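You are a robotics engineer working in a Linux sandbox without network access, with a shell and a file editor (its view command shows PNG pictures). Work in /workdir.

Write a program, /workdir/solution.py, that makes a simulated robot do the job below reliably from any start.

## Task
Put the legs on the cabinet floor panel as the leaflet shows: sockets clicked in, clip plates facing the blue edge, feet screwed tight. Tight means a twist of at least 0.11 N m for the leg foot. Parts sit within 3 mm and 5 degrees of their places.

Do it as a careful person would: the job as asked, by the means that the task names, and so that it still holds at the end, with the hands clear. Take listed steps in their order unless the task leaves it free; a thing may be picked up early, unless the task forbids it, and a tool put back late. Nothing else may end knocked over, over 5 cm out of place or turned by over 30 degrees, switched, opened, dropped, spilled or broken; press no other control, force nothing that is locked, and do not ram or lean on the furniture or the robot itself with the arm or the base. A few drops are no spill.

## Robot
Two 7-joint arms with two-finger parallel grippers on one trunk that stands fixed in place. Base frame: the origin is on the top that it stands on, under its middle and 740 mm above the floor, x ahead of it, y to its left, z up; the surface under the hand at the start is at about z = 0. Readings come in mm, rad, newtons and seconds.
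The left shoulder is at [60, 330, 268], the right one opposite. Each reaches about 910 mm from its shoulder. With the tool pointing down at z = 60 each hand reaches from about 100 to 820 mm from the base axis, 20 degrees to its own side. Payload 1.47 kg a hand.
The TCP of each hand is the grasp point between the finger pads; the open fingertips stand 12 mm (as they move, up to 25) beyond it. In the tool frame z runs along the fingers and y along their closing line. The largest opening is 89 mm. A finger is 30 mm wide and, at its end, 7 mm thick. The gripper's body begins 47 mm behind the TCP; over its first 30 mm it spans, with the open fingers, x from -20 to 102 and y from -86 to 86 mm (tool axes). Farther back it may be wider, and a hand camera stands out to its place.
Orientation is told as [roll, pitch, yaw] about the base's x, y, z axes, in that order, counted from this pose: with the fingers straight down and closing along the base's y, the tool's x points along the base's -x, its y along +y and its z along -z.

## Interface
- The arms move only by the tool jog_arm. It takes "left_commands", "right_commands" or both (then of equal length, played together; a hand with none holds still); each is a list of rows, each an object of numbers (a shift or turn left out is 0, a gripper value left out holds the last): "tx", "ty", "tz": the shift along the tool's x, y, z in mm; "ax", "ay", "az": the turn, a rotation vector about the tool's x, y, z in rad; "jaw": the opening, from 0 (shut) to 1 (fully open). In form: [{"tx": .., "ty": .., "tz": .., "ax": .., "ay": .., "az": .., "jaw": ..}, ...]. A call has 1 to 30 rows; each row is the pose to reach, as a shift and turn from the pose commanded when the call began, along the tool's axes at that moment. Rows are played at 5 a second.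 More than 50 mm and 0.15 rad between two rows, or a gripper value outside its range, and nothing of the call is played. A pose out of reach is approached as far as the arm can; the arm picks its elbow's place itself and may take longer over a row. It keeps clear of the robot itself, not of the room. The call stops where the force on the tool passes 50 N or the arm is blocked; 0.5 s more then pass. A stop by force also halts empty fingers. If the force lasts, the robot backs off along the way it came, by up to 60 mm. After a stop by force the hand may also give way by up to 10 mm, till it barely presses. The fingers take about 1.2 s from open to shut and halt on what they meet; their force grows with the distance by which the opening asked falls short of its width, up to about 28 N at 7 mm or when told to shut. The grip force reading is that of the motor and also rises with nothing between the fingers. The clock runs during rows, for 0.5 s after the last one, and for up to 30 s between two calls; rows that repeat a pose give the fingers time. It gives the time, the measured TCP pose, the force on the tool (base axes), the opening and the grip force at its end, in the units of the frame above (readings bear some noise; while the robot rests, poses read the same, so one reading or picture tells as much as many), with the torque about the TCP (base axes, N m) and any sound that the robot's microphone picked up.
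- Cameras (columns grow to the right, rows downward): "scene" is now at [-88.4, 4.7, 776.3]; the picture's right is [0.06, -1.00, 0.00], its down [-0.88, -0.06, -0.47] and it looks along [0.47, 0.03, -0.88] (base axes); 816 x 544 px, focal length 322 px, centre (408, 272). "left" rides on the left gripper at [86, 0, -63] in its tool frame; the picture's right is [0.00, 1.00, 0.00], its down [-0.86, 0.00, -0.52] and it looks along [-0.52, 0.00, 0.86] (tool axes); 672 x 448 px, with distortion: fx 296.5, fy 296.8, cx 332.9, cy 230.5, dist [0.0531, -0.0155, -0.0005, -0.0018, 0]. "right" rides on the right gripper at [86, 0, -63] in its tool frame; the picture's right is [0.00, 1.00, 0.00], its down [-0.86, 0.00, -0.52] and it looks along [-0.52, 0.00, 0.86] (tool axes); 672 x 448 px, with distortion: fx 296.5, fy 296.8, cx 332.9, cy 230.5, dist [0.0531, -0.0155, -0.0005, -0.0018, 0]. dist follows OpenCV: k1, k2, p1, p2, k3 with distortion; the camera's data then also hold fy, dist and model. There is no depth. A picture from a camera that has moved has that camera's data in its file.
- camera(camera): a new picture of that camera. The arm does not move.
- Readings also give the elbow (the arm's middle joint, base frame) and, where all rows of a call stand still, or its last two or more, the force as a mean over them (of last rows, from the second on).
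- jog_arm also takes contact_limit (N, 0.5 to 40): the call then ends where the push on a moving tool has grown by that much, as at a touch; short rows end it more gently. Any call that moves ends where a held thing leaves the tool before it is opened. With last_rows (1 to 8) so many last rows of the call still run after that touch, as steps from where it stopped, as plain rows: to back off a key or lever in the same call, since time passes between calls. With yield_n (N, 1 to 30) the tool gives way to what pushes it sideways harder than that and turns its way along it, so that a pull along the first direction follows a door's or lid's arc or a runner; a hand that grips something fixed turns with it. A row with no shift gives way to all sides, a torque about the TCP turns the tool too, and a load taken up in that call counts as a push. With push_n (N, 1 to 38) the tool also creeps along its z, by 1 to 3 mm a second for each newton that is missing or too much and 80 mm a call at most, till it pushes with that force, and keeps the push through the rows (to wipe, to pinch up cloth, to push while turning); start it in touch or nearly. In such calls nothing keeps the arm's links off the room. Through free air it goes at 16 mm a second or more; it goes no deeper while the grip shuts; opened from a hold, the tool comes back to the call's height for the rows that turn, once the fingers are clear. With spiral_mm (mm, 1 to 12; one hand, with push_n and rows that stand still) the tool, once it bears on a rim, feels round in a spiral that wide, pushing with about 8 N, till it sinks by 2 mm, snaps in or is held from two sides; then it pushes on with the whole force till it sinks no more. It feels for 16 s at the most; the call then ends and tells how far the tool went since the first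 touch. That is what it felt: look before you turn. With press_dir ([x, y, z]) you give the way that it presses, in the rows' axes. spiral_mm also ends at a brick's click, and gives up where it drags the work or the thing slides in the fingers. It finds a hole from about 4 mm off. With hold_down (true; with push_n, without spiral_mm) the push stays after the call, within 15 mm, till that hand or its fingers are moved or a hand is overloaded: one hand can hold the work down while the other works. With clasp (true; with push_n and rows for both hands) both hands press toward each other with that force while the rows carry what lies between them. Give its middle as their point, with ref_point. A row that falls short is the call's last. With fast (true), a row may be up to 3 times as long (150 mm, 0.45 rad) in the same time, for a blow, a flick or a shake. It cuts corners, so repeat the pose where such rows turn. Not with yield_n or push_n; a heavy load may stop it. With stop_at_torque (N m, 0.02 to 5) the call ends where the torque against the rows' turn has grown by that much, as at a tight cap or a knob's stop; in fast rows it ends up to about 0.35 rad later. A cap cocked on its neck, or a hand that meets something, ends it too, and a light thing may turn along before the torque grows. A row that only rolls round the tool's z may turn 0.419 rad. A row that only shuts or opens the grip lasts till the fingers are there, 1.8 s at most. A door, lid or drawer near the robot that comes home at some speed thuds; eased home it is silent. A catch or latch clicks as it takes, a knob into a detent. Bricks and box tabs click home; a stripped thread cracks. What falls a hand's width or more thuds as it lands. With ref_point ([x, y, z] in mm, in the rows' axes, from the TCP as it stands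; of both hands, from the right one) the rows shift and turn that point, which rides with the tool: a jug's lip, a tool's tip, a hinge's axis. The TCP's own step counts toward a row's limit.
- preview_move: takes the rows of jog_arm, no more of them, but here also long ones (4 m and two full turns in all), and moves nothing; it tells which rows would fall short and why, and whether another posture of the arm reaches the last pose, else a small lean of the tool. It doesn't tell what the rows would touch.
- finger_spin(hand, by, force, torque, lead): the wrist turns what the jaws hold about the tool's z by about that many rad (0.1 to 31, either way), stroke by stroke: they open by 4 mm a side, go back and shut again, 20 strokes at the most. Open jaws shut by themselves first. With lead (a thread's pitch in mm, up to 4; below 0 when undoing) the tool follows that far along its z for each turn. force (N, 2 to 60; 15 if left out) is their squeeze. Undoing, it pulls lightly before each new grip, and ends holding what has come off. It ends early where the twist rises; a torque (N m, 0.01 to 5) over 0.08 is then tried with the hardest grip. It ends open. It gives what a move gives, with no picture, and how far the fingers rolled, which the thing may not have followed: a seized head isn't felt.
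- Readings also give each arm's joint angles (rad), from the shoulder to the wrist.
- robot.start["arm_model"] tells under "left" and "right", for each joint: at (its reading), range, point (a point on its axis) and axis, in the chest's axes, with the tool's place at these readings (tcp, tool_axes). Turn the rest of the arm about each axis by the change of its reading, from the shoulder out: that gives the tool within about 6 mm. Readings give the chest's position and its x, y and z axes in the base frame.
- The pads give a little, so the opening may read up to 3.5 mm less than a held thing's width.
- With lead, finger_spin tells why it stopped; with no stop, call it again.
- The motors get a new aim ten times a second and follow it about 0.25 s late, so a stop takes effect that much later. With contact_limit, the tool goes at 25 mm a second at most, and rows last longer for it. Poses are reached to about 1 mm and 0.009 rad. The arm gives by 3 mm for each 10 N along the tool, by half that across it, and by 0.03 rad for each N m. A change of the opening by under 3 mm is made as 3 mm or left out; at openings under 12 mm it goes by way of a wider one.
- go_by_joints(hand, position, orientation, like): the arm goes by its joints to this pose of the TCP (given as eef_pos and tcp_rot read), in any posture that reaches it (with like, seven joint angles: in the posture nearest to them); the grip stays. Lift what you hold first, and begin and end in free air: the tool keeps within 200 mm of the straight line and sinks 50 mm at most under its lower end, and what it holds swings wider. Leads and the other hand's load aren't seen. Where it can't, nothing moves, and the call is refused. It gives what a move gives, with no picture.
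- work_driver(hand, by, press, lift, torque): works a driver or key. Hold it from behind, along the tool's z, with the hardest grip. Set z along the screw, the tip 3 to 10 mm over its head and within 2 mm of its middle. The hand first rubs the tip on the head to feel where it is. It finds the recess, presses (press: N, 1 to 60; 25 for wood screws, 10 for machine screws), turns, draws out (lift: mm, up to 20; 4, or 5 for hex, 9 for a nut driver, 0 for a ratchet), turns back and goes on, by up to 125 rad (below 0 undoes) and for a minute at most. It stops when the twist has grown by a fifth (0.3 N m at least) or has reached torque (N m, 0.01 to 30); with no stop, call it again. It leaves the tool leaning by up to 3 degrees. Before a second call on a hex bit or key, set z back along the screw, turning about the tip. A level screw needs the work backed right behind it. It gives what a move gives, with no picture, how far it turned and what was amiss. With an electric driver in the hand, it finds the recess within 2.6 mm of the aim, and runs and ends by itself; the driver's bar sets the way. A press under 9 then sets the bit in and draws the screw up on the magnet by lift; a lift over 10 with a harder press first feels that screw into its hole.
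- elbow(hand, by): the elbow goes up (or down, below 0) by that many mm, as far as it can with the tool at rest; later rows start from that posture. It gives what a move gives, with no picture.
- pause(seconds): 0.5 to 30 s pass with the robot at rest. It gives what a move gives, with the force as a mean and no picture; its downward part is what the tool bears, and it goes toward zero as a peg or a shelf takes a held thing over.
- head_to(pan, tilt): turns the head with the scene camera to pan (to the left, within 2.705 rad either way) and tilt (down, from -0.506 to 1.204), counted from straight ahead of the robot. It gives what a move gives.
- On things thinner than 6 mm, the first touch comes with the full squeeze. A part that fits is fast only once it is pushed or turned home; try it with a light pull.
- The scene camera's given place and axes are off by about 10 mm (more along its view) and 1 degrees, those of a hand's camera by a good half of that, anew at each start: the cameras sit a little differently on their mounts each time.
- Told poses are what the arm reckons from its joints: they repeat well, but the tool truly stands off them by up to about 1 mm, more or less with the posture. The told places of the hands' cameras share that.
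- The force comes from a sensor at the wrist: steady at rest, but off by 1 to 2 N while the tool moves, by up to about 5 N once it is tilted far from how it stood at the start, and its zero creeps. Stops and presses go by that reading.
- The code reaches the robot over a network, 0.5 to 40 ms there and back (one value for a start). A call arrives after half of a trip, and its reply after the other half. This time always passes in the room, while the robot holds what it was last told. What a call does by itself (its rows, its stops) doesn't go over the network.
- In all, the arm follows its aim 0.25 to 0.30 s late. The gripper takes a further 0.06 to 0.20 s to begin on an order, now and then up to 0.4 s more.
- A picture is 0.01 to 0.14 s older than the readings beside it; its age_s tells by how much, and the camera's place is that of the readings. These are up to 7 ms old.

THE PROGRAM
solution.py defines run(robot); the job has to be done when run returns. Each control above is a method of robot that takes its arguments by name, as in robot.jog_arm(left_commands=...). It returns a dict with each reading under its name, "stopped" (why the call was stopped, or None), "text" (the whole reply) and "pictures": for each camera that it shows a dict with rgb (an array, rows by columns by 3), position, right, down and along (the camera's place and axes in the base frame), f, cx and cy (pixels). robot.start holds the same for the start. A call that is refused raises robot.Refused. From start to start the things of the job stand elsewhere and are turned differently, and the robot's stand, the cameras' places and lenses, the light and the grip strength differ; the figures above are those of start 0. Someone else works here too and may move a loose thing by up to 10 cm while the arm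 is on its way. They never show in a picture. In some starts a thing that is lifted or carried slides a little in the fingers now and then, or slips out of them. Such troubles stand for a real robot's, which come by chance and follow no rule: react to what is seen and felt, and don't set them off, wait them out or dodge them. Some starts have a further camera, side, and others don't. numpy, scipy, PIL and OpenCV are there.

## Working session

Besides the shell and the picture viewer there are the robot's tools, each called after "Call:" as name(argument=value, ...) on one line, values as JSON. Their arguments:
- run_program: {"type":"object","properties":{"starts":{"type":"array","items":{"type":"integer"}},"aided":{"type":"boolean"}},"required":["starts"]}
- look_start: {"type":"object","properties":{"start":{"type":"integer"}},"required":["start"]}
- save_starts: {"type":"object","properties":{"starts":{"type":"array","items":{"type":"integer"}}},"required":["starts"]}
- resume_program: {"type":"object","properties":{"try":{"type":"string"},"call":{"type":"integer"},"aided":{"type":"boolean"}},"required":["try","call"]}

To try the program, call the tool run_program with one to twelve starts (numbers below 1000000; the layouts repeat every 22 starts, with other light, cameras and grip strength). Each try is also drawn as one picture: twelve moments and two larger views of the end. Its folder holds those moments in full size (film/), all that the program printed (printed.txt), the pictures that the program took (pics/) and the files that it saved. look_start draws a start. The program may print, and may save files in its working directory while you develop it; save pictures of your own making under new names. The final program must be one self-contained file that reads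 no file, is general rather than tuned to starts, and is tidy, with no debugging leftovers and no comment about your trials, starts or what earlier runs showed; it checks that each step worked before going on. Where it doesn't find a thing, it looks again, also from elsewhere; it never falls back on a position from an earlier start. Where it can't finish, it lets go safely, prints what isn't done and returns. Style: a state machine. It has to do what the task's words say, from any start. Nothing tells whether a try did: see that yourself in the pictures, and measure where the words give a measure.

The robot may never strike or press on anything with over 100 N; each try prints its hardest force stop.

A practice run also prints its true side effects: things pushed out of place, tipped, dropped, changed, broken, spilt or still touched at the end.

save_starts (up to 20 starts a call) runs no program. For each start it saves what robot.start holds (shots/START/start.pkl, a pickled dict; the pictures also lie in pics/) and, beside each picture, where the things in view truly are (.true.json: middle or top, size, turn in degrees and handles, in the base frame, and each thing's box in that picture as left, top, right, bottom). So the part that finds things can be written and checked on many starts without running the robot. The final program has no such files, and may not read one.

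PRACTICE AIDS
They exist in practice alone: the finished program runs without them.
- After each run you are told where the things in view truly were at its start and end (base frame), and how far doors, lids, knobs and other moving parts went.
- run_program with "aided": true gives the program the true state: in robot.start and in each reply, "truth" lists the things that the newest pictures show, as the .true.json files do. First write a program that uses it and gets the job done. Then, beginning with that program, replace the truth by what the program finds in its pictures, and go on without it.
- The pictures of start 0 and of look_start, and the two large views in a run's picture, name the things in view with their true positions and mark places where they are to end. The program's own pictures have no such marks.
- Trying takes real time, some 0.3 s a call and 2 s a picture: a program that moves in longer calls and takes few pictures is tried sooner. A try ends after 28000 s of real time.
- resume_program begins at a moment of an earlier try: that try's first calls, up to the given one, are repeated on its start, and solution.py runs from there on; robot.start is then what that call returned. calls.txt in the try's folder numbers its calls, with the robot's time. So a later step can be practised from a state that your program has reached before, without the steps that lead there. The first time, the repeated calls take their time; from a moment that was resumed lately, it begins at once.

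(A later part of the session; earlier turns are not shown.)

```bash
cd /workdir && cat src/j_job.py
```

```text
# ------------------------------------------------------------------------------------- the job

SURVEY_HEADINGS = np.array([35, -5, -45, -80]) * DEG
THREAD_LEAD = 3 / (2 * np.pi)    # per rad
STROKE_TWIST, TIGHT = 0.26, 0.18  # N m: the twist at which a stroke ends, and the least that counts as tight
SEATED = 4.0                     # how far above its place a part may seem to be
LIMITS = {"setback": 40, "survey": 3, "search": 12, "inspect": 40, "relay": 30, "shove": 8, "review": CLIP.count,
          "aim": 3, "trim": 3, "regrip": 3}


class Job:
    """The state machine: each state does its step and returns the next state."""

    def __init__(self, robot):
        readings = dict(robot.start)
        self.arms = [Arm(robot, hand, readings) for hand in HANDS]
        self.counts = Counter()
        self.views = []       # the pictures that the room is mapped from
        self.room = None
        self.openings = []    # hole, arm and lean for the places that are due next
        self.arm = None       # the arm at work
        self.part = None      # the part that it works on
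        self.grip = None
        self.hole = None      # where the part goes; None if it is only put down on the panel
        self.seat = None      # the part's place, as the last picture showed it
        self.home = None      # the tool's pose when it holds the part in that place
        self.seen = None      # the part's pose, as the last picture showed it

    def run(self):
        state = self.survey
        while state:
            try:
                state = state()
            except Setback as setback:
                print("Setback:", setback)
                state = self.recover if self.allows("setback") else self.finish
        steps = [f"{kind.name} {hole + 1}" for kind, hole in self.open_steps()]
        print("Not done: " + ", ".join(steps) if steps else "All parts are fitted.")

    # Bookkeeping

    def allows(self, what):
        self.counts[what] += 1
        return self.counts[what] <= LIMITS[what]

    def open_steps(self):
        done = [(part.kind, part.hole) for part in self.room.parts if part.done] if self.room else []
        return [(kind, hole) for kind in KINDS for hole in range(kind.count) if (kind, hole) not in done]

    def note_fitted(self):
        """List the part as being in its place, to be checked there."""
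        self.part = Part(self.part.kind, seat_pose(self.room, self.part.kind, self.hole), hole=self.hole)
        self.room.parts.append(self.part)

    # Shared moves

    def park(self, arm):
        if row_count(arm.pose(), parking(arm.hand)) > 0.5:
            arm.grip(FULL_OPENING)
            arm.travel(parking(arm.hand))

    def take_over(self, arm):
        for other in self.arms:
            if other is not arm:
                self.park(other)
        self.arm = arm

    def sweep(self, round_number):
        """Pictures of the whole table, in each round from other places."""
        views = []
        for arm in self.arms:
            for outward in SURVEY_HEADINGS + (0, 15, -15)[round_number % 3] * DEG:
                arm.fly(lookout(arm.hand, outward, 330 + 60 * (round_number % 2)))
                views.append(arm.look())
            arm.fly(parking(arm.hand))
            views.append(arm.look())
        return views

    def go_and_see(self, part, arms, offset=0.0):
        """Bring the camera of the first arm that can do so to a new view of the part; tells whether one could."""
        for arm in arms:
            pose = viewpoint(arm, part, offset)
            if pose is not None:
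                part.tried.append(pose)
                self.take_over(arm)
                arm.grip(FULL_OPENING)
                arm.travel(pose)
                return True
        return False

    def close_on(self, pose, distance, width):
        """From that far behind the pose, feel the way to it and close the fingers."""
        arm, above = self.arm, backed(pose, distance)
        arm.move(above)
        arm.align(np.zeros(3), above[:3, 3])
        arm.tare()
        if arm.feel(pose[:3, 2] * (pose[2, 3] - arm.pose()[2, 3]) / pose[2, 2], 4, 6):
            raise Setback(f"the fingers met something on their way to the {self.part.kind.name}")
        arm.grip(0)
        if not width - 5 < arm.opening() < width + 3:
            raise Setback(f"the fingers did not close on the {self.part.kind.name}")

    def take_load(self, pose):
        """The part, at this pose, is now in the fingers."""
        self.room.parts.remove(self.part)
        self.arm.load = Part(self.part.kind, inverse(self.arm.pose()) @ pose)
        self.arm.width = self.arm.opening()

    # Measuring

    def hidden(self, view, but=None):
        mask = self.room.hidden(view, but)
        if self.arm.load:
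            mask |= view.cover([apply(view.tool, piece) for piece in self.arm.load.pieces()], 5)
        return mask

    def look_around(self):
        view = self.arm.look()
        self.room.take_in(view, self.hidden(view))
        return view

    def measure_load(self, view):
        """Find how the part lies in the fingers now: as before, slid along its axis, or moved in any way."""
        load, looks = self.arm.load, [(view, view.fingers)]
        kind, pose = load.kind, view.tool @ load.pose
        pivot = view.tool @ frame((0, 0, 14), rot_y(np.arctan2(load.pose[0, 2], load.pose[2, 2])))
        twist = {LEG: 0.3, CLIP: 0.05}.get(kind, 0)
        still = ranked(fit_part(looks, kind, pose @ frame(axes=rot_z(spin * DEG)), pivot, (0.5, 1, 0.4, 0, 0.004, twist),
                                (6, 4, 2.5, 2.5)) for spin in (range(0, 90, 18) if kind is LEG else (0,)))[0]
        pose = pose @ frame(axes=rot_z(yaw_of(inverse(pose) @ still.pose)))
        slid = fit_part(looks, kind, pose, pivot, (0.5, 1, 5, 0, 0.008, twist), (16, 8, 4, 2.5, 2.5))
        moved = fit_part(looks, kind, pose, pivot, (3, 1, 4, 0, 0.08, twist), (24, 16, 8, 4, 2.5))
        fit = ranked([still, replace(slid, score=slid.score - 0.06), replace(moved, score=moved.score - 0.2)])[0]
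        load.pose, load.score = inverse(view.tool) @ fit.pose, fit.score

    def measure_place(self, view):
        """The motion that takes the hole from where it is mapped to where this view shows it."""
        near = self.room.hole(self.hole)[:3, 3] + UP * PANEL_TOP
        return refit_panel(view, self.room.panel, near, self.hidden(view)) @ inverse(self.room.panel)

    def measure_fitted(self, view, motion, part):
        """Fit a part that is in its place, or has stuck on the way there."""
        kind, hidden = part.kind, self.hidden(view, part)
        spread = (0.8, 0.8, 2, 0.01, 0.01, 0.2) if kind is CLIP else (0.4, 0.4, 3, 0.01, 0.01, 0)
        fits = []
        for height in np.arange(0, kind.rim - kind.seat + 4, 7):
            for yaw in np.array([0, 15, -15, 30, -30] if kind is CLIP else [0]) * DEG:
                pose = motion @ part.pose @ frame(UP * height, rot_z(yaw))
                fits.append(fit_part([(view, hidden)], kind, pose, pose, spread))
                fits[-1].score -= 0.005 * height
        fit = ranked(fits)[0]
        if kind is SOCKET:
            fit.pose = square_yaw(view, fit.pose, hidden)
        return fit

    # States: finding things

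    def survey(self):
        """Find the panel, calibrate the cameras on it and list the parts."""
        if not self.allows("survey"):
            return self.finish
        for arm in self.arms:
            arm.move(shifted(arm.pose(), UP * max(0, 350 - arm.pose()[2, 3])))
            arm.fly(parking(arm.hand))
        self.views = self.sweep(self.counts["survey"] - 1)
        high = [view for view in self.views if view.axes[2, 2] < -0.95]
        panel, contrast = search_panel(high)
        panel, agreement = calibrate(high, panel)
        if contrast < 0.12 or agreement < 0.75:
            raise Setback("the panel was not found")
        self.map_room(face_blue_edge(high, panel))
        return self.calibrate_closely

    def map_room(self, panel):
        for view in self.views:
            view.refresh()
        self.room = Room(panel, find_leaflet(self.views, panel), find_table(self.views, panel))
        for view in self.views:
            self.room.take_in(view, self.room.hidden(view))
        for arm in self.arms:
            arm.room = self.room

    def calibrate_closely(self):
        """Look at the panel from near by and from all sides, for an exact calibration."""
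        for arm in self.arms:
            self.take_over(arm)
            for angle, back in ((0, 40), (90, 60), (135, 20), (-90, 60), (-135, 20)):
                pose = self.room.panel @ frame(axes=rot_z(angle * DEG)) @ frame((-back, 0, 200), tool_axes(0))
                if arm.gaps([pose], FULL_OPENING)[0] > WAY_MARGIN and arm.way_to(pose):
                    arm.travel(pose)
                    self.views.append(arm.look())
        self.map_room(calibrate(self.views, self.room.panel)[0])
        self.views = []
        return self.choose

    def search(self):
        """Look over the whole table again."""
        if not self.allows("search"):
            return self.finish
        for arm in self.arms:
            arm.barred = []
            self.park(arm)
        self.room.take_in_strays(self.sweep(self.counts["search"]))
        return self.choose

    def inspect(self):
        """Look at a doubtful thing from three sides, to find out what it is and how it lies."""
        if not self.allows("inspect"):
            return self.finish
        room, views = self.room, []
        thing = next(part for part in room.parts if part.doubtful)
        target = Part(thing.kind, thing.pose)
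        while len(views) < 3 and self.go_and_see(target, nearest_first(self.arms, thing), self.counts["inspect"]):
            views.append(self.arm.look())
        looks = [(view, room.explained(view, thing)) for view in views]
        room.parts.remove(thing)
        fits = ranked(fit_fallen(looks, kind, thing.middle(), room.standing) for kind in dict(self.open_steps()) if looks)
        if fits and fits[0].score > 0.45:
            part = replace(fits[0], tried=thing.tried)
            part.pose = levelled(part.kind, part.pose) if stands(part.pose) else part.pose
            room.parts = [old for old in room.parts if old not in room.overlapping(part)] + [part]
        return self.choose

    def choose(self):
        """Settle on the next part, the hand that takes it and the place where it goes."""
        steps = self.open_steps()
        if not steps:
            return self.review if self.allows("review") else self.finish
        if any(part.doubtful for part in self.room.parts):
            return self.inspect
        kind = steps[0][0]
        parts = sorted(self.room.loose(kind), key=lambda part: (part.pose[2, 3] < 10, -part.score))
        standing = [part for part in parts if stands(part.pose)]
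        able = {hole: servers(self.arms, kind, hole) for other, hole in steps if other is kind}
        self.openings = sorted(((hole, arm, lean) for hole in able for arm, lean in able[hole]),
                               key=lambda option: (len(able[option[0]]), option[1] is not self.arm,
                                                   option[1].distance(self.room.hole(option[0]))))
        rightings = (righting_way(self.arms, part, kind.lies) for part in parts if part not in standing)
        way = (next(filter(None, rightings), None) or direct_way(self.openings, standing)
               or relay_way(self.arms, standing[::-1]))
        if not way:
            return self.shove
        if way[3] is None and not self.allows("relay"):
            return self.finish
        arm, self.part, self.grip, self.hole = way
        self.home = None
        for what in ("aim", "trim", "regrip"):
            self.counts[what] = 0
        self.take_over(arm)
        return self.pick

    # States: carrying

    def shove(self):
        """Push a part that cannot be gripped where it lies into the open."""
        parts = self.room.loose(self.open_steps()[0][0])
        way = next(filter(None, (shoving_way(self.arms, part) for part in parts)), None)
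        if not way or not self.allows("shove"):
            return self.search
        arm, self.part, pose, shift = way
        self.take_over(arm)
        arm.grip(0)
        arm.travel(backed(pose, HOVER))
        arm.tare()
        self.part.doubtful = True
        if not arm.feel(pose[:3, 2] * HOVER, 4, 4):
            arm.feel(shift, 3, 6)
            self.part.pose, self.part.tried = shifted(self.part.pose, SHOVE * unit(shift)), []
        arm.move(backed(arm.pose(), HOVER))
        return self.choose

    def pick(self):
        """Look at the part from above and once more just before the fingers pass it, then lift it."""
        arm, part, grip = self.arm, self.part, self.grip
        arm.grip(grip.opening)
        arm.travel(backed(part.pose @ grip.pose, HOVER))
        part.tried.append(arm.pose())
        clear = clearing_distance(grip)
        for close in (False, True):
            expected = part.pose
            view = arm.look() if close else self.look_around()
            listed = part in self.room.parts and part.kind is grip.kind
            fit = fit_resting(view, part.kind, part.pose, self.hidden(view, part))
            part.doubtful = listed and fit.score < 0.35
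            if listed and not part.doubtful:
                # The turn of a standing leg is that of its tenon, which does not matter for the grip.
                part.pose = frame(fit.pose[:3, 3], expected[:3, :3]) if part.kind is LEG and stands(expected) else fit.pose
            if not listed or part.doubtful or not grip_is_free(arm, part, grip):
                arm.move(backed(expected @ grip.pose, HOVER))
                if close:
                    self.look_around()
                return self.choose
            if not close:
                arm.move(backed(part.pose @ grip.pose, clear))
        self.close_on(part.pose @ grip.pose, clear, grip.width)
        self.take_load(part.pose)
        arm.load.pose[1, 3] = inverse(grip.pose)[1, 3]
        arm.go(lift_way(arm.pose()))
        self.measure_load(arm.look())
        return self.put_down if self.hole is None else self.aim

    def put_down(self):
        """Put the part down, as nearly upright as the grip allows, where it is easier to take."""
        arm = self.arm
        self.hole = self.home = None
        rest = best_rest(arm, self.arms, self.openings)
        if rest is None:
            return self.finish
        arm.travel(lift_way(rest @ inverse(arm.load.pose))[-1])
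        self.measure_load(arm.look())
        home = rest @ inverse(arm.load.pose)
        arm.go(lift_way(home)[::-1][:-1])
        arm.tare()
        arm.feel(-UP * 18, 4, 4)
        arm.feel(-UP * 14, 1, 2.5)
        self.room.parts.append(Part(arm.load.kind, rest, seen_from=1000, doubtful=not stands(rest)))
        arm.release()
        arm.move(backed(arm.pose(), HOVER))
        return self.choose

    def aim(self):
        """Carry the part over its place and measure both in one picture."""
        arm, room, kind = self.arm, self.room, self.arm.load.kind
        angle = best_turn(arm, arm.load, self.hole)
        if angle is None or not self.allows("aim"):
            return self.put_down
        self.seat = seat_pose(room, kind, self.hole) @ frame(axes=rot_z(angle))
        self.home = self.seat @ inverse(arm.load.pose)
        arm.travel(shifted(self.home, UP * (kind.rim - kind.seat + HOVER_AT_PLACE)))
        view = arm.look()
        self.measure_load(view)
        motion = self.measure_place(view)
        seat, held = motion @ self.seat, arm.pose() @ arm.load.pose
        if kind is LEG:
            socket = self.measure_fitted(view, motion, room.fitted(SOCKET, self.hole)).pose
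            seat = frame((*socket[:2, 3], seat[2, 3]), rot_z(yaw_of(held) + wrap(yaw_of(socket) - yaw_of(held), QUARTER)))
        elif kind is not CLIP:
            seat = frame(seat[:3, 3], rot_z(yaw_of(held)))
        self.seat, self.home = seat, seat @ inverse(arm.load.pose)
        return self.insert

    # States: fitting

    def insert(self):
        """Lower the part by feel; where it meets the rim, the torque tells which way to shift it."""
        arm, kind, held = self.arm, self.arm.load.kind, self.arm.load.pose
        rise = UP * (kind.rim - kind.seat + 4)
        lowest = lowest_level(arm, self.home)
        if kind is CLIP:
            arm.move(shifted(self.home, rise + UP * 28))
            arm.feel(-UP * 28, 3, 3)
        else:
            arm.move(shifted(self.home, rise))
        for _ in range(6):
            arm.align(held[:3, 3], self.seat[:3, 3])
            arm.tare()
            arm.lower(lowest, 4 if kind in (SOCKET, FOOT) else 8 if kind is LEG else 2.5)
            if arm.pose()[2, 3] < max(lowest + 2.5, self.home[2, 3] + kind.slack):
                return {SOCKET: self.click, FOOT: self.start_thread}.get(kind, self.let_go)
            force, torque = arm.wrench()[:3], 1000 * arm.wrench()[3:]
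            torque -= np.cross(arm.pose()[:3, :3] @ held[:3, 3], force)
            toward_contact = unit(np.cross(UP, torque))
            self.seat = shifted(self.seat, toward_contact if kind in (CLIP, FOOT) else -toward_contact)
            arm.nudge([UP * (self.home[2, 3] + rise[2] + 2 - arm.pose()[2, 3]) * share for share in (0.5, 1)])
            if kind is LEG and abs(torque[2]) > 20:
                self.seat = self.seat @ frame(axes=rot_z(2.5 * DEG * np.sign(torque[2])))
                arm.move(shifted(self.seat, rise) @ inverse(held))
        raise Setback(f"the {kind.name} did not go in")

    def click(self):
        """Push the socket home, giving way sideways between the pushes."""
        arm = self.arm
        for push in (25, 32, 38, 38, 38):
            if "snap" not in arm.sounds:
                arm.nudge([0.1 * arm.wrench()[:3] * (1, 1, 0)])
                arm.play([row((0, 0, 0))] * 8, push_n=push, press_dir=(-UP @ arm.pose()[:3, :3]).tolist())
        if "snap" not in arm.sounds:
            arm.nudge([-UP, -2 * UP, -2 * UP])
        if "snap" not in arm.sounds:
            raise Setback("the socket did not click")
        return self.let_go

    def let_go(self):
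        """Leave the part in its place."""
        arm = self.arm
        arm.unload()
        self.note_fitted()
        self.part.fast = "snap" in arm.sounds
        arm.release(10)
        arm.move(shifted(arm.pose(), UP * 90))
        return self.check

    def start_thread(self):
        """Leave the foot resting on its thread."""
        arm = self.arm
        arm.unload()
        self.note_fitted()
        self.seen = shifted(self.seat, UP * (arm.pose()[2, 3] - self.home[2, 3]))
        arm.release()
        return self.screw

    def screw(self):
        """Turn the foot down its thread, stroke by stroke and slowly at the end, till it is tight."""
        arm, foot = self.arm, self.part
        axis, opening, held = self.seat[:3, 3], FOOT.width + 12, (inverse(self.home) @ self.seat)[:3, 3]
        height = self.seen[2, 3] - axis[2]

        def turned(angle, rise):
            return frame(axis + UP * max(rise, 0), rot_z(angle)) @ frame(-axis) @ self.home

        def angle_now():
            return yaw_of(arm.pose() @ inverse(self.home))

        first, last = stroke_range(arm, turned, opening, self.hole)
        arm.move(turned(0, height))
        for _ in range(int(12 * np.pi / max(first - last, 0.5))):
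            if arm.follow([turned(angle, height) for angle in (*np.arange(angle_now(), first, STROKE_STEP), first)]):
                raise Setback("the hand met something in turning back")
            arm.align(held, axis)
            arm.tare()
            arm.grip(0)
            if arm.opening() < FOOT.width - 5:
                raise Setback("the fingers did not close on the foot")
            start = angle_now()
            stroke = np.arange(start, last, -STROKE_STEP if height > 3 else -STROKE_STEP / 5)
            arm.wind([turned(angle, height - (start - angle) * THREAD_LEAD) for angle in stroke], held, STROKE_TWIST)
            height -= (start - angle_now()) * THREAD_LEAD
            twist = arm.twist(held)
            arm.grip(opening)
            foot.fast = twist - arm.twist(held) > TIGHT
            if foot.fast:
                break
        arm.move(shifted(arm.pose(), UP * 90))
        return self.check

    def trim(self):
        """Turn a clip so that its plate faces the blue edge."""
        for arm in sorted(self.arms, key=lambda arm: arm is not self.arm):
            grip = turning_grip(arm, self.seen, self.seat)
            if grip is not None:
                self.take_over(arm)
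                arm.grip(PLATE_WIDTH + 14)
                arm.travel(backed(self.seen @ grip, HOVER))
                self.close_on(self.seen @ grip, 28, PLATE_WIDTH)
                arm.follow(line(arm.pose(), self.seat @ grip, 2, 0.03) + [self.seat @ grip])
                arm.release()
                arm.move(backed(self.seat @ grip, HOVER))
                return self.check
        return self.regrip

    def regrip(self):
        """Take hold again of a part that has not gone home."""
        if self.home is None or not self.allows("regrip"):
            return self.finish
        arm, kind = self.arm, self.part.kind
        pose = shifted(self.home, UP * (self.seen[2, 3] - self.seat[2, 3]))
        arm.grip(kind.width + 12)
        arm.travel(shifted(pose, UP * 70))
        if kind is FOOT:
            return self.screw
        self.close_on(pose, 60, kind.width)
        self.take_load(self.seen)
        arm.move(shifted(arm.pose(), UP * (kind.rim - kind.seat + 40)), 10)
        self.counts["aim"] = 0
        return self.aim

    def check(self):
        """See whether the part sits in its place."""
        part, view = self.part, self.arm.look()
        motion = self.measure_place(view)
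        fit = self.measure_fitted(view, motion, part)
        self.seen, seat = fit.pose, motion @ part.pose
        if fit.score < 0.45:
            part.tried = part.tried or [view.tool]
            if len(part.tried) < 3 and self.go_and_see(part, [self.arm]):
                return self.check
            self.room.parts.remove(part)
            self.home = None
            return self.search
        if self.seen[2, 3] > seat[2, 3] + SEATED or part.kind in (SOCKET, FOOT) and not part.fast:
            return self.regrip
        if part.kind is CLIP and abs(yaw_of(inverse(seat) @ self.seen)) > (2 + 0.8 * self.counts["trim"]) * DEG:
            self.seat = seat
            return self.trim if self.allows("trim") else self.finish
        if part.kind is SOCKET:
            part.pose = frame(part.pose[:3, 3], rot_z(yaw_of(self.seen)))
        part.done, self.home = True, None
        return self.choose

    def review(self):
        """Look at a clip once more at the end, as tightening the foot may have turned its leg."""
        self.hole = self.counts["review"] - 1
        self.part = self.room.fitted(CLIP, self.hole)
        self.part.tried, self.counts["trim"] = [], 1
        if not self.go_and_see(self.part, nearest_first(self.arms, self.part)):
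            return self.choose
        self.part.done = False
        return self.check

    # States: setbacks and the end

    def recover(self):
        """Get the hand clear and find out how things stand."""
        arm = self.arm
        if arm is None:
            return self.survey
        lost = arm.load is not None and not arm.holds()
        if lost:
            arm.load = None
            if self.home is not None and flat_distance(arm.pose()[:3, 3], self.home[:3, 3]) < 50:
                self.note_fitted()
        arm.unload()
        if not arm.load and arm.opening() > 5:
            arm.release()
        arm.withdraw()
        if self.views:
            return self.calibrate_closely
        if arm.load:
            return self.put_down if self.hole is None else self.aim
        arm.grip(FULL_OPENING)
        if self.part in self.room.parts and self.part.hole is not None and not self.part.done:
            return self.check
        if self.part in self.room.loose():
            self.part.doubtful = True
        return self.search if lost else self.choose

    def finish(self):
        """Set down whatever is still held and take the hands away."""
        for arm in self.arms:
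            with suppress(Setback):
                if arm.holds():
                    arm.tare()
                    arm.lower(20, 3)
                    arm.release()
                    arm.move(backed(arm.pose(), HOVER))
            arm.load, arm.barred = None, []
            with suppress(Setback):
                if self.room:
                    self.park(arm)


def run(robot):
    Job(robot).run()
```

```bash
cd /workdir && cat src/f_room.py src/g_body.py
```

```text
# ------------------------------------------------------------------------------------ the room

SHOULDER = {"left": np.array([60.0, 330.0, 268.0]), "right": np.array([60.0, -330.0, 268.0])}
BESIDE_TABLE = 30     # the hand stays this close to the table unless it is above ROOM_HEIGHT
ROOM_HEIGHT = 290
MAST = [rings((54, 0), (54, 85)), block((-160, 72), (-27, 27), (80, 108)),
        np.vstack([circle(20, 108, 8) + (-6, 0, 0), circle(20, 700, 8) + (-185, 0, 0)])]
ARM_FEET = [piece + (*shoulder[:2], 0) for shoulder in SHOULDER.values()
            for piece in (rings((65, 0), (65, 14)), rings((48, 0), (48, 300)), block((-105, 0), (-28, 28), (10, 70)))]


def find_leaflet(views, panel):
    """Pose of the leaflet that stands behind the panel, or None."""
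    along, back = np.linspace(-200, 200, 9), np.linspace(-85, 10, 4)
    paper = np.vstack([block((-94,), along, (5,)), block(back, (-206, 206), (0,))])
    wood = np.vstack([block((-102,), along, (0,)), block(back, (-215, 215), (0,))])
    places = block(np.arange(225, 330, 4), np.arange(-110, 111, 4), (0,))
    best = (0.3, None)
    for yaw in np.arange(-9, 9.1, 1.5) * DEG:
        shares = []
        for points in (paper, wood):
            total, seen = 0, 1e-3
            for view in views:
                pixels = view.project(apply(panel, places[:, None] + points @ rot_z(yaw).T))
                total, seen = total + sample(view.wood, pixels) * view.shows(pixels), seen + view.shows(pixels)
            shares.append((total / seen).mean(1))
        scores = shares[1] - shares[0]
        if scores.max() > best[0]:
            best = (scores.max(), panel @ frame(places[scores.argmax()], rot_z(yaw)))
    return best[1]


def find_table(views, panel):
    """Corners of the rectangle of wood that the panel lies on."""
    grid = Grid((350, 0), 900, 6)
    total, seen = 0, 1e-3
    for view in views:
        value, shown = grid.read(view, view.wood, 0)
        shown *= np.linalg.norm(grid.points - view.centre, axis=-1) < 750
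        total, seen = total + value * shown, seen + shown
    wood = cv2.morphologyEx((total > 0.6 * seen).astype(np.uint8), cv2.MORPH_OPEN, np.ones((7, 7), np.uint8))
    labels = cv2.connectedComponents(wood)[1]
    top = labels == labels.flat[np.linalg.norm(grid.points - panel[:3, 3], axis=-1).argmin()]
    return cv2.boxPoints(cv2.minAreaRect(grid.points[top][:, :2].astype(np.float32)))


class Room:
    """What is known of the table and of everything on it."""

    def __init__(self, panel, leaflet, table):
        self.panel, self.parts = panel, []
        self.rim = ConvexHull(table).equations
        self.standing = MAST + ARM_FEET + [apply(panel, clamp) for clamp in CLAMPS]
        if leaflet is not None:
            self.standing.append(apply(leaflet, LEAFLET))
        board = apply(panel, block(PANEL_HALF[0] * np.array([-1, 1]), PANEL_HALF[1] * np.array([-1, 1]), (0, PANEL_TOP)))
        self.fixed = [Solid(corners) for corners in self.standing + [board]]
        spots = Grid(table.mean(0), 900, 4).points.reshape(-1, 3)
        self.spots = spots[self.beyond_rim(spots) < -12]
        self.spots[:, 2] = self.level(self.spots)

    def beyond_rim(self, points):
        return (points[..., :2] @ self.rim[:, :2].T + self.rim[:, 2]).max(-1)

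    def level(self, points):
        """Height of the surface under the points."""
        return PANEL_TOP * (np.abs(apply(inverse(self.panel), points)[..., :2]) < PANEL_HALF).all(-1)

    def gaps(self, points, skip=()):
        """Distances of the points from everything but the arms and the parts to skip."""
        beside_table = np.maximum(BESIDE_TABLE - self.beyond_rim(points), points[..., 2] - ROOM_HEIGHT)
        return np.min([points[..., 2], beside_table] + [solid.gaps(points) for solid in self.fixed]
                      + [part.gaps(points) for part in self.parts if part not in skip], 0)

    def in_sight(self, point, eye):
        """Whether no fixed thing stands between the two."""
        return all(solid.gaps(np.linspace(point, eye, 16)[2:]).min() > 8 for solid in self.fixed)

    def canopy(self):
        """The height to keep above on the way, as a loose thing may have been moved."""
        return (LEG.height if self.loose(LEG) else FOOT.height + PANEL_TOP) - 10

    def hole(self, index):
        return self.panel @ frame((*HOLES[index], 0))

    def fitted(self, kind, hole):
        return next((part for part in self.parts if part.kind is kind and part.hole == hole), None)

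    def stack(self, hole):
        return [part for part in self.parts if part.hole == hole]

    def hidden(self, view, but=None):
        """Mask of the fingers, the fitted parts, the mast and, unless one part is looked at, all fixed things."""
        pieces = list(MAST if but else self.standing)
        for part in (part for part in self.parts if part.hole is not None and part is not but):
            # A clip is hidden only by what stands above it.
            level = CLIP.seat + CLIP.height if but and but.kind is CLIP and but.hole == part.hole else 0
            pieces += [np.maximum(piece, (-np.inf, -np.inf, level)) for piece in part.pieces()
                       if piece[:, 2].max() > level]
        return view.fingers | view.cover(pieces, 3)

    def loose(self, kind=None):
        return [part for part in self.parts if part.hole is None and kind in (None, part.kind)]

    def explained(self, view, but=None):
        """Like hidden, but with the loose parts that are surely known."""
        known = [piece for part in self.loose() if not part.doubtful for piece in part.pieces()]
        return self.hidden(view, but) | view.cover(known, 4)

    def overlapping(self, part):
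        """The loose parts that are listed where this one is."""
        return [old for old in self.loose() if old.gaps(np.r_[part.middle()[:2], old.middle()[2]][None])[0] < 10
                or part.gaps(np.r_[old.middle()[:2], part.middle()[2]][None])[0] < 10]

    def take_in(self, view, hidden):
        """Bring the list of loose parts up to date with a view."""
        sight = 1.7 * view.centre[2]
        spots = self.spots[np.linalg.norm(self.spots - view.centre, axis=1) < sight]
        found = find_parts(view, spots[view.shows(view.project(spots), view.fingers * 0)], hidden)
        found = [part for part in found if self.beyond_rim(part.middle()) < -10]
        for part in self.loose():
            pixels = view.project(apply(part.pose, part.kind.inner))
            shown = view.shows(pixels, hidden)
            near = np.linalg.norm(part.middle() - view.centre) < sight
            if near and shown.mean() > 0.7 and sample(view.wood, pixels[shown]).mean() > 0.6:
                self.parts.remove(part)
        for part in found:
            old = next(iter(self.overlapping(part)), None)
            if old is None:
                self.parts.append(part)
            elif stands(old.pose) and not old.doubtful:
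                moved = part.score > 0.75 and part.kind is old.kind and flat_distance(old.middle(), part.middle()) > 8
                if moved or part.score / part.seen_from > old.score / old.seen_from:
                    vars(old).update(vars(part), tried=old.tried)

    def take_in_strays(self, views):
        """List, as doubtful, whatever these views show that has not been listed."""
        known = list(self.parts)
        for view in views:
            self.take_in(view, self.hidden(view))
        for part in self.parts:
            part.doubtful |= part not in known
        looks = [(view, self.explained(view)) for view in views]
        for lump in find_lumps(looks, self.spots[self.beyond_rim(self.spots) < -22]):
            stray = Part(SOCKET, frame(lump), doubtful=True)
            if not any(part.doubtful for part in self.overlapping(stray)):
                self.parts.append(stray)


# -------------------------------------------------------------------------- the arms' geometry

MIRROR = {"left": np.array([-1.0, 1, -1, 1, -1, 1, -1]), "right": np.ones(7)}
OUTWARD = {"left": 1, "right": -1}
JOINT_LOW = np.array([-2.9, -1.2, -2.9, 0.15, -2.9, -0.5, -2.9])
JOINT_HIGH = np.array([2.9, 1.9, 2.9, 3.14, 2.9, 2.9, 2.9])
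UPPER_ARM, FOREARM, WRIST = np.array([[52.5, 0, 293], [-77.5, 0, 342.5], [-76, 0, 246.8]])
FULL_OPENING = 89.0
FLANGE_TURN = np.diag([-1.0, -1.0, 1.0])


def link_axes(hand, joints):
    """Axes of the shoulder, the upper arm, the forearm, the wrist and the tool."""
    q = joints * MIRROR[hand]
    upper = rot_z(q[0]) @ rot_y(q[1]) @ rot_z(q[2])
    fore = upper @ rot_y(q[3])
    wrist = fore @ rot_z(q[4]) @ rot_y(q[5])
    return rot_z(q[0]), upper, fore, wrist, wrist @ rot_z(q[6]) @ FLANGE_TURN


def tool_pose(hand, joints):
    _, upper, fore, wrist, tool = link_axes(hand, joints)
    return frame(SHOULDER[hand] + upper @ UPPER_ARM + fore @ FOREARM + wrist @ WRIST, tool)


def posture(hand, pose):
    """The joint angles with the least twist of the arm that reach the pose, or None."""
    reach, flange = pose[:3, 3] - SHOULDER[hand], pose[:3, :3] @ FLANGE_TURN
    lengths = np.linalg.norm(UPPER_ARM), np.linalg.norm(FOREARM)
    best = (0.8, None)
    for swing in np.array([0, 4, -4, 8, -8, 14, -14, 20, -20, 28, -28, 36, -36, 46, -46]) * DEG:
        q7 = wrap(np.pi - heading(flange.T @ reach) + swing)
        wrist = flange @ rot_z(-q7)
        span = wrist.T @ reach - WRIST
        bend = (span @ span - lengths[0] ** 2 - lengths[1] ** 2) / (2 * lengths[0] * lengths[1])
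        if abs(bend) > 1:
            continue
        q4 = np.arctan2(UPPER_ARM[0], UPPER_ARM[2]) - np.arctan2(FOREARM[0], FOREARM[2]) + np.arccos(bend)
        rise = (rot_y(-q4) @ UPPER_ARM + FOREARM)[2] / np.hypot(span[0], span[2])
        if abs(rise) > 1:
            continue
        for sign in (1, -1):
            q6 = wrap(sign * np.arccos(rise) - np.arctan2(span[0], span[2]))
            q5 = wrap(heading(rot_y(-q4) @ UPPER_ARM + FOREARM) - heading(rot_y(q6) @ span))
            upper = wrist @ rot_y(-q6) @ rot_z(-q5) @ rot_y(-q4)
            lean = 1 if upper[2, 0] < 0 else -1
            q = np.array([heading(lean * upper[:, 2]), lean * np.arccos(np.clip(upper[2, 2], -1, 1)),
                          np.arctan2(lean * upper[2, 1], -lean * upper[2, 0]), q4, q5, q6, q7])
            if (q > JOINT_LOW).all() and (q < JOINT_HIGH).all() and q[2] ** 2 + q5 ** 2 < best[0]:
                best = (q[2] ** 2 + q5 ** 2, q * MIRROR[hand])
        if best[0] < 1e-3:
            break
    return best[1]


def balls(centres, radius):
    return np.c_[centres, np.full(len(centres), radius)]


@cache
def hand_balls(opening):
    """Balls (x, y, z, radius) that fill the gripper, in the tool frame; the bulky parts have some slack."""
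    pad, tip = opening / 2, finger_reach(opening)
    sides = np.array([-1, 1])
    elbow = np.array([46 + 0.35 * opening, tip - 73 - 0.08 * opening])
    link = np.linspace((pad + 9, tip - 44), elbow, 4)
    return np.vstack([balls(block((-11.5, -4, 4, 11.5), sides * (pad + 3.5), (tip - 3.5,)), 3.6),
                      balls(block((-9, 0, 9), sides * (pad + 7), tip - np.array([15, 25, 35])), 7.5),
                      *[balls(block((-7, 7), sides * y, (z,)), 12) for y, z in link],
                      balls(block((0,), (-40, -14, 14, 40), (-72,)), 26),
                      balls(block((0,), (-25, 25), (-105, -130)), 37),
                      balls(block((0,), (0,), (-165, -200, -235)), 46),
                      balls([[94, 0, -80], [66, 0, -104], [-40, 0, -100]], 28)])


def arm_balls(hand, joints):
    """Balls that fill the arm: first the column and the shoulder (6), then the upper arm (4), then the rest."""
    shoulder, upper, fore, wrist, _ = link_axes(hand, joints)
    root = SHOULDER[hand]
    elbow = root + upper @ UPPER_ARM
    knee, end = elbow + fore @ (FOREARM * (1, 0, 0.2)), elbow + fore @ FOREARM
    inner = root - 62 * OUTWARD[hand] * shoulder[:, 1]
    outward = OUTWARD[hand] * np.array([[-20.0], [20], [60]])
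    return np.vstack([balls(np.linspace(root - 230 * UP, root, 5), 48), balls([inner], 66),
                      balls(np.linspace(inner, elbow, 6)[1:5], 55), balls(elbow + outward * fore[:, 1], 55),
                      balls(np.linspace(knee, end, 5)[:4], 52), balls(end + 0.7 * outward * wrist[:, 1], 50)])


def placed(pose, spheres):
    return np.c_[apply(pose, spheres[:, :3]), spheres[:, 3]]


def ball_gap(first, second):
    return (np.linalg.norm(first[:, None, :3] - second[:, :3], axis=-1) - first[:, 3:] - second[:, 3]).min()


def tool_axes(camera_heading, lean=0.0):
    """Fingers down with the camera toward this heading; a lean above 0 tips the camera's side down."""
    return rot_z(camera_heading + np.pi) @ TOOL_DOWN @ rot_y(-lean)


def station(hand, outward, radius, height, lean=0.0):
    """A pose at this heading and distance from the arm's foot, with the camera on the far side."""
    angle = outward * OUTWARD[hand]
    return frame(SHOULDER[hand] * (1, 1, 0) + rot_z(angle) @ (radius, 0, height), tool_axes(angle, lean))


def parking(hand):
    return station(hand, 30 * DEG, 270, 350)


def lookout(hand, outward, radius=330):
    """A pose from which the camera looks straight down."""
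    return station(hand, outward, radius, 400, -28 * DEG)


@cache
def parked_balls(hand):
    pose = parking(hand)
    return np.vstack([arm_balls(hand, posture(hand, pose)), placed(pose, hand_balls(FULL_OPENING))])
```

```bash
cd /workdir && cat src/h_arm.py; cat dev/t17.py dev/t14.py dev/t57.py
```

```text
# ------------------------------------------------------------------------------ moving an arm

ROWS_PER_CALL = 18
WAY_MARGIN = 30.0    # the room that a way should have
FLIGHT_GAP = 10.0    # the room that a way by the joints must have
LEAST_GAP = 1.0      # the room that a straight way must have
ROBOT_SLACK = 14.0   # further room between the parts of the robot
LIFTS = ((25, 0), (55, 0), (110, 0), (170, 0), (240, 0), (40, 90), (130, 90))   # up, and out to the open
OPEN_SPOT = np.array([400.0, 0, 0])
GIVE = 0.25          # mm for each N that the hand pushes with, a little less than it truly gives


class Setback(Exception):
    """A step did not go as planned."""


@dataclass(eq=False)
class Stop:
    """A pose on a route, with its joint angles and what it costs to come by it."""
    pose: np.ndarray
    joints: np.ndarray
    cost: float = 0.0


@cache
def detours(hand):
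    """The stops that a route may take in between: none, or one high above the table."""
    poses = [station(hand, outward * DEG, radius, height)
             for outward in (30, -10, -50, -85) for radius in (280, 420, 560) for height in (240, 360)]
    return [[]] + [[Stop(pose, posture(hand, pose))] for pose in poses if posture(hand, pose) is not None]


def toward_open(pose, distance):
    return shifted(pose, distance * unit((OPEN_SPOT - pose[:3, 3]) * (1, 1, 0)))


def way_cost(gaps, least):
    """What the lack of room on a way costs."""
    return np.where(gaps < least, np.inf, np.maximum(WAY_MARGIN - gaps, 0) / 3).sum()


class Arm:
    """One arm with its gripper, its camera and what it holds."""

    def __init__(self, robot, hand, readings):
        self.robot, self.hand, self.readings = robot, hand, readings
        self.eye = Eye()
        self.room = None
        self.load = None           # the part in the fingers, with its pose in the tool frame
        self.width = 0.0           # the opening with which it was gripped
        self.zero = np.zeros(6)    # force and torque as they read with the hand free
        self.sounds = ""           # what was heard since the hand was last free
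        self.barred = []           # poses that the arm failed to reach

    # Readings

    def read(self, name):
        return np.array(self.readings[f"{self.hand}_{name}"], float)

    def pose(self):
        return frame(self.read("eef_pos"), Rotation.from_euler("xyz", self.read("tcp_rot")).as_matrix() @ TOOL_DOWN)

    def opening(self):
        return float(self.read("opening"))

    def wrench(self):
        return np.r_[self.read("contact_force"), self.read("ft_torque")] - self.zero

    def tare(self):
        self.zero, self.sounds = self.zero + self.wrench(), ""

    def holds(self):
        return self.load is not None and self.opening() > self.width - 7

    def distance(self, pose):
        return flat_distance(pose[:3, 3], SHOULDER[self.hand])

    def look(self):
        picture = self.robot.camera(camera=self.hand)["pictures"][self.hand]
        return View(picture, self.eye, self.pose(), self.opening())

    # Plain moves

    def call(self, control, **arguments):
        """Use one of the robot's controls; tells why the robot stopped, if it did."""
        try:
            reply = getattr(self.robot, control)(**arguments)
        except self.robot.Refused as refusal:
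            raise Setback(f"{control} was refused: {refusal}") from None
        self.readings.update(reply)
        self.sounds += str(reply.get("heard") or "")
        if self.load and not self.holds():
            raise Setback(f"the {self.load.kind.name} slipped out of the fingers")
        return reply["stopped"]

    def play(self, rows, **options):
        return self.call("jog_arm", **{f"{self.hand}_commands": rows}, **options)

    def follow(self, poses, **options):
        """Go through the poses; tells why the robot stopped, if it did."""
        for first in range(0, len(poses), ROWS_PER_CALL):
            batch = line(self.pose(), poses[first], 48, 0.14) + poses[first + 1:first + ROWS_PER_CALL]
            steps = [inverse(self.pose()) @ pose for pose in batch]
            stopped = self.play([row(step[:3, 3], turn_vector(step[:3, :3])) for step in steps], **options)
            if stopped:
                return stopped
        return None

    def bar(self, pose):
        if row_count(pose, parking(self.hand)) > 1:
            self.barred.append(pose)

    def arrive(self, goal, stopped):
        if stopped or row_count(self.pose(), goal) > 0.35:
            self.bar(goal)
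            raise Setback(f"the {self.hand} arm did not arrive: {stopped or 'it fell short'}")

    def go(self, poses):
        """Go through the poses; a hand that sinks goes slowly and stops at a touch."""
        sinks = poses[-1][2, 3] < self.pose()[2, 3] - 8
        self.arrive(poses[-1], self.follow(poses, **({"contact_limit": 8} if sinks else {})))

    def move(self, pose, step=25):
        self.go(line(self.pose(), pose, step))

    def fly(self, pose):
        """Go by the joints, through free air, and end in the plain posture."""
        angles = Rotation.from_matrix(pose[:3, :3] @ TOOL_DOWN).as_euler("xyz")
        try:
            stopped = self.call("go_by_joints", hand=self.hand, position=pose[:3, 3].tolist(),
                                orientation=angles.tolist(), like=posture(self.hand, pose).tolist())
        except Setback:
            if not self.load or self.holds():
                self.bar(pose)
            raise
        self.arrive(pose, stopped)

    def grip(self, opening):
        self.play([{"jaw": float(np.clip(opening / FULL_OPENING, 0, 1))}])

    def release(self, room=12):
        self.load = None
        self.grip(self.opening() + room)

    # Fine moves: the arm's aim moves in whole millimetres, so these count from the aim, not from the reading

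    def nudge(self, offsets, **options):
        return self.play([row(offset @ self.pose()[:3, :3]) for offset in offsets], **options)

    def align(self, point, goal):
        """Bring a point of the tool over the goal."""
        for _ in range(3):
            step = np.round(goal - apply(self.pose(), point)) * (1, 1, 0)
            if not step.any():
                break
            self.nudge([step, step])

    def feel(self, offset, step, limit):
        """Shift slowly by the offset; tells whether the hand met something."""
        count = int(np.ceil(np.linalg.norm(offset) / step))
        for rows in np.array_split(np.ones(count), int(np.ceil(count / 30))):
            if self.nudge(np.outer(rows.cumsum(), offset / count), contact_limit=limit):
                return True
        return False

    def lower(self, level, limit):
        """Lower the TCP to this level, past any rubbing, or till the hand bears on something."""
        for _ in range(8):
            depth = self.pose()[2, 3] - level
            if depth < 1 or not self.feel(-UP * depth, 1, limit):
                break
            self.nudge([-UP * min(1 + limit / 2, 3)] * 3)
            if self.wrench()[2] > 2.5:
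                break

    def twist(self, point):
        """The torque that holds the hand back from turning clockwise about the upright through a point of the tool."""
        return self.wrench()[5] - np.cross(self.pose()[:3, :3] @ point / 1000, self.wrench()[:3])[2]

    def wind(self, poses, point, torque):
        """Turn through the poses; once that goes heavily, go on in small steps till the twist has this size."""
        for first in range(0, len(poses), ROWS_PER_CALL):
            stopped = self.follow(poses[first:first + ROWS_PER_CALL], stop_at_torque=torque)
            if stopped or self.twist(point) > torque / 2:
                for _ in range(24):
                    if self.twist(point) < torque:
                        self.play([row((0, 0, 0), -0.5 * DEG * UP @ self.pose()[:3, :3])] * 2, ref_point=point.tolist())
                break

    def unload(self):
        """Rise till the hand hardly pushes down."""
        for _ in range(5):
            if self.wrench()[2] < 4:
                break
            self.nudge([UP * GIVE * self.wrench()[2]] * 2)

    def withdraw(self):
        """Rise from wherever the hand is; if no way leads on from there, come upright toward the open."""
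        self.follow(line(self.pose(), shifted(self.pose(), UP * np.clip(240 - self.pose()[2, 3], 0, 90)), 15))
        if not self.way_to(parking(self.hand)):
            place = self.pose()[:3, 3]
            upright = frame((*place[:2], max(place[2] + 30, 240)), tool_axes(yaw_of(self.pose())))
            ways = [line(self.pose(), toward_open(upright, distance), 15) for distance in (90, 0)]
            self.follow(max(ways, key=lambda way: min(self.hand_gaps(way, self.opening(), (), self.load).min(), 5)),
                        contact_limit=8)

    # Planning

    def hand_gaps(self, poses, opening, skip=(), load=None, floor=0.0):
        """For each pose, the room around the gripper and its load."""
        spheres = hand_balls(opening)
        if load:
            spheres = np.vstack([spheres, balls(apply(load.pose, np.vstack(load.kind.pieces)[::5]), 0)])
        points = np.stack([apply(pose, spheres[:, :3]) for pose in poses])
        return (np.minimum(self.room.gaps(points, skip), points[..., 2] - floor) - spheres[:, 3]).min(1)

    def gaps(self, poses, opening, skip=(), load=None, postures=None, floor=0.0):
        """The room around the arm at each pose of a way, the other arm being parked; none if it cannot go that way."""
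        postures = postures or [posture(self.hand, pose) for pose in poses]
        if (any(joints is None for joints in postures) or np.abs(np.diff(postures, axis=0)).max(initial=0) > 2
                or any(row_count(pose, barred) < 0.7 for pose in poses for barred in self.barred)):
            return np.full(len(poses), -np.inf)
        other = parked_balls(HANDS[1 - HANDS.index(self.hand)])
        arms = np.stack([arm_balls(self.hand, joints) for joints in postures])
        hands = [placed(pose, hand_balls(opening)) for pose in poses]
        robot = [min(ball_gap(np.vstack([hand, arm]), other), ball_gap(hand, arm[:10]))
                 for arm, hand in zip(arms, hands)]
        return np.min([self.hand_gaps(poses, opening, skip, load, floor), np.array(robot) - ROBOT_SLACK,
                       (self.room.gaps(arms[:, 9:, :3]) - arms[:, 9:, 3]).min(1)], 0)

    def flight_cost(self, start, goal, opening, load):
        """What the way by the joints costs, from one set of joint angles to another."""
        count = int(1.5 * row_count(tool_pose(self.hand, start), tool_pose(self.hand, goal))) + 3
        postures = list(np.linspace(start, goal, count))
        poses = [tool_pose(self.hand, joints) for joints in postures]
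        return way_cost(self.gaps(poses, opening, (), load, postures, self.room.canopy()), FLIGHT_GAP)

    def exits(self, pose, joints, opening, load):
        """The stops on straight ways from a pose at which a flight can begin or end."""
        stops = [Stop(pose, joints, 0.0)]
        least = min(LEAST_GAP, self.gaps([pose], opening, (), load, [joints])[0] - 1)
        for up, out in LIFTS:
            stop = toward_open(shifted(pose, UP * up), out)
            cost = row_count(pose, stop) + way_cost(self.gaps(line(pose, stop, 30), opening, (), load), least)
            stops.append(Stop(stop, posture(self.hand, stop), cost))
        return [stop for stop in stops if stop.cost < np.inf
                and self.gaps([stop.pose], opening, (), load, [stop.joints], self.room.canopy())[0] >= FLIGHT_GAP]

    def route(self, start, goal, opening, load=None, joints=None):
        """A short and roomy way to the goal, or None: the pose to rise to first, and the poses to fly to."""
        ends = [(start, posture(self.hand, start) if joints is None else joints), (goal, posture(self.hand, goal))]
        if any(end[1] is None for end in ends):
            return None
        ups, downs = (self.exits(*end, opening, load) for end in ends)
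        ways = [[up, *middle, down] for up in ups for down in downs for middle in detours(self.hand)]
        lengths = [sum(3 + stop.cost for stop in way) + sum(row_count(a.pose, b.pose) for a, b in zip(way, way[1:]))
                   for way in ways]
        known, best = {}, (np.inf, None)
        for index in np.argsort(lengths):
            cost, way = lengths[index], ways[index]
            for a, b in zip(way, way[1:]):
                if cost < best[0] and (a, b) not in known:
                    known[a, b] = self.flight_cost(a.joints, b.joints, opening, load)
                cost += known.get((a, b), 0)
            if cost < best[0]:
                best = (cost, [stop.pose for stop in way])
        return best[1]

    def way_to(self, goal):
        """The route from where the arm is."""
        return self.route(self.pose(), goal, self.opening(), self.load, self.read("joint angles"))

    def travel(self, goal):
        """Go to the goal: straight if it is near, else up, across by the joints, and down."""
        near = row_count(self.pose(), goal) < 2.5
        if not (near and self.gaps(line(self.pose(), goal, 15), self.opening(), load=self.load).min() > FLIGHT_GAP):
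            for _ in range(3):
                stops = self.way_to(goal)
                if stops is None:
                    self.bar(goal)
                    raise Setback(f"the {self.hand} arm has no free way")
                if row_count(self.pose(), stops[0]) < 0.1:
                    break
                self.move(stops[0])
            for pose in stops[1:]:
                self.fly(pose)
        if row_count(self.pose(), goal) > 0.1:
            self.move(goal)


from t14 import *
def why(arm,pose,opening,skip=(),load=None):
    q=S.posture(arm.hand,pose)
    if q is None: return 'noIK'
    other=S.parked_balls('left' if arm.hand=='right' else 'right')
    A,H=S.arm_balls(arm.hand,q),S.placed(pose,S.hand_balls(opening))
    return f"p{pose[:3,3].round()} q7 {q[6]:.1f} hand {arm.hand_gaps([pose],opening,skip,load)[0]:.0f} arm {(arm.room.gaps(A[9:,:3])-A[9:,3]).min():.0f} other {S.ball_gap(np.vstack([H,A]),other):.0f} self {S.ball_gap(H,A[:10]):.0f}"
old=S.Arm.travel
def travel(self,goal):
    try: old(self,goal)
    except S.Setback:
        start,op=self.pose(),self.opening(); print(' start',why(self,start,op,load=self.load)); print(' goal',why(self,goal,op,load=self.load))
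        raise
S.Arm.travel=travel
if __name__=='__main__':
    for k in [int(a) for a in sys.argv[1:]]: sim(k)
from sv import *
C=pickle.load(open('cal.pkl','rb')); R=data.survey_runs(); K={k.name:k for k in S.KINDS}
try: W=pickle.load(open('world.pkl','rb'))
except Exception:
    W=[]
    for d in R:
        L,T=data.load(d,['top0','top35','top-35','park']); eyes={h:S.Eye(*C[d]['eyes'][h]) for h in S.HANDS}; V=views(L,eyes); P=C[d]['panel']
        W.append((P,S.find_leaflet(V,P),S.find_table(V,P),T))
    pickle.dump(W,open('world.pkl','wb'))
class Fake:
    class Refused(Exception): pass
    def __init__(s):
        s.start={'stopped':None}; s.p={}; s.rows=0; s.flies=0
        for h in S.HANDS: s.start[h+'_contact_force']=s.start[h+'_ft_torque']=[0,0,0]
        for h in S.HANDS: s.set(h,S.parking(h)); s.start[h+'_opening']=89.
    def set(s,h,p):
        s.p[h]=p; q=S.posture(h,p); q=s.start[h+'_joint angles'] if q is None else q
        s.start.update({h+'_eef_pos':p[:3,3],h+'_tcp_rot':S.Rotation.from_matrix(p[:3,:3]@S.TOOL_DOWN).as_euler('xyz'),h+'_joint angles':q})
    def jog_arm(s,**k):
        h=[h for h in S.HANDS if h+'_commands' in k][0]; p0=s.p[h]; last=np.zeros(6); assert len(k[h+'_commands'])<=30
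        for r in k[h+'_commands']:
            v=np.array([r.get(n,0) for n in('tx','ty','tz','ax','ay','az')]); assert np.linalg.norm((v-last)[:3])<=50 and np.linalg.norm((v-last)[3:])<=.15,(v,last); last=v
            s.set(h,p0@S.frame(v[:3],S.turn(v[3:]))); s.rows+=1
            if 'jaw' in r: s.start[h+'_opening']=r['jaw']*89
        return s.start
    def go_by_joints(s,hand,position,orientation,like): s.set(hand,S.tool_pose(hand,np.array(like))); s.flies+=1; return s.start
def sim(k,verbose=False):
    P,lf,tb,T=W[k]; room=S.Room(P,lf,tb); room.parts=[S.Part(K[t['kind']],truth_pose(t)) for t in T if t['kind']!='leaflet']
    rb=Fake(); J=S.Job(rb); J.room=room
    for a in J.arms: a.room=room
    out=[]; t0=time.time()
    for it in range(30):
        st=J.choose()
        if st.__name__!='pick': out.append(st.__name__); break
        arm,part,g=J.arm,J.part,J.grip; tag=f"{arm.hand[0]}{part.kind.name[0].upper()}"
        try:
            arm.grip(g.opening); pose=part.pose@g.pose; arm.travel(S.backed(pose,S.HOVER)); arm.move(pose); arm.grip(g.width); room.parts.remove(part); arm.load=S.Part(part.kind,S.inverse(g.pose)); arm.width=g.width; arm.go(S.lift_way(pose))
            if J.hole is None:
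                rest=S.best_rest(arm,J.arms,J.openings); arm.travel(S.lift_way(rest@g.pose)[-1]); arm.load=None; room.parts.append(S.Part(part.kind,rest)); tag+=f"~{g.lean/S.DEG:.0f}w{g.width:.0f}"
            else:
                a=S.best_turn(arm,arm.load,J.hole); seat=S.seat_pose(room,part.kind,J.hole)@S.frame(axes=S.rot_z(a)); arm.travel(S.shifted(seat,S.UP*(part.kind.rim-part.kind.seat+S.HOVER_AT_PLACE))@g.pose)
                home=seat@g.pose; arm.load=None; room.parts.append(S.Part(part.kind,seat,hole=J.hole,done=True)); arm.move(home); arm.grip(g.width+10); arm.move(S.shifted(home,S.UP*90))
                if part.kind is S.CLIP: tag+='['+''.join(a_.hand[0] if S.turning_grip(a_,seat@S.frame(axes=S.rot_z(t*S.DEG)),seat) is not None else '-' for t in (-15,15) for a_ in J.arms)+']'
                if part.kind is S.FOOT:
                    ax=seat[:3,3]; f,l=S.stroke_range(arm,lambda an,r: S.frame(ax+S.UP*r,S.rot_z(an))@S.frame(-ax)@home,65,J.hole); tag+=f'<{(f-l)/S.DEG:.0f}>'
                tag+=str(J.hole)+(f'/{g.lean/S.DEG:.0f}' if g.lean else '')
            if g.room<12: tag+=f"({g.room-(g.opening-g.width)/2:.0f}/{g.opening-g.width:.0f})"
        except S.Setback as e: out.append(tag+str(part.pose[:2,3].round())+str(e)); break
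        out.append(tag)
    print(k,' '.join(out),f'rows {rb.rows} fl {rb.flies} {time.time()-t0:.0f}s',[(p.kind.name,p.pose[:2,3].round().tolist()) for p in room.loose() if p.kind is J.open_steps()[0][0]] if J.open_steps() else '',flush=True)
    return J
if __name__=='__main__':
    for k in [int(a) for a in sys.argv[1:]] or range(22): sim(k)
from rv import *
from t14 import Fake
from collections import Counter
def job_at(T,n):
    room=T.room(n); J=S.Job(Fake()); J.room=room
    for p in room.parts: p.done=p.hole is not None
    for a in J.arms: a.room=room
    return J
def reasons(J,part):
    G=S.grips_around(part); print('grips',len(G))
    for arm in J.arms:
        c=Counter()
        for g in G:
            g=S.replace(g,opening=g.width+7); pose=part.pose@g.pose
            if arm.hand_gaps([pose],g.opening,[part])[0]<=1.5: c['hand']+=1
            elif S.posture(arm.hand,pose) is None: c['ik']+=1
            elif arm.gaps([pose]+S.line(pose,S.backed(pose,S.HOVER),20),g.opening,[part]).min()<=1.5: c['approach']+=1
            elif not S.grip_is_free(arm,part,g): c['lift']+=1
            elif not S.grip_is_reached(arm,part,g): c['route']+=1
            else: c['ok']+=1
        print(arm.hand,dict(c),'best hand gap',max(arm.hand_gaps([part.pose@g.pose for g in G],g.width+7,[part]).max() for g in G[:1]).round(1))
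if __name__=='__main__':
    for tag in sys.argv[1:]:
        T=Try(tag); J=job_at(T,T.log[-1]['n'])
        for p in J.room.loose():
            if not S.stands(p.pose): print(tag,p.kind.name,p.middle().round()); reasons(J,p)
```

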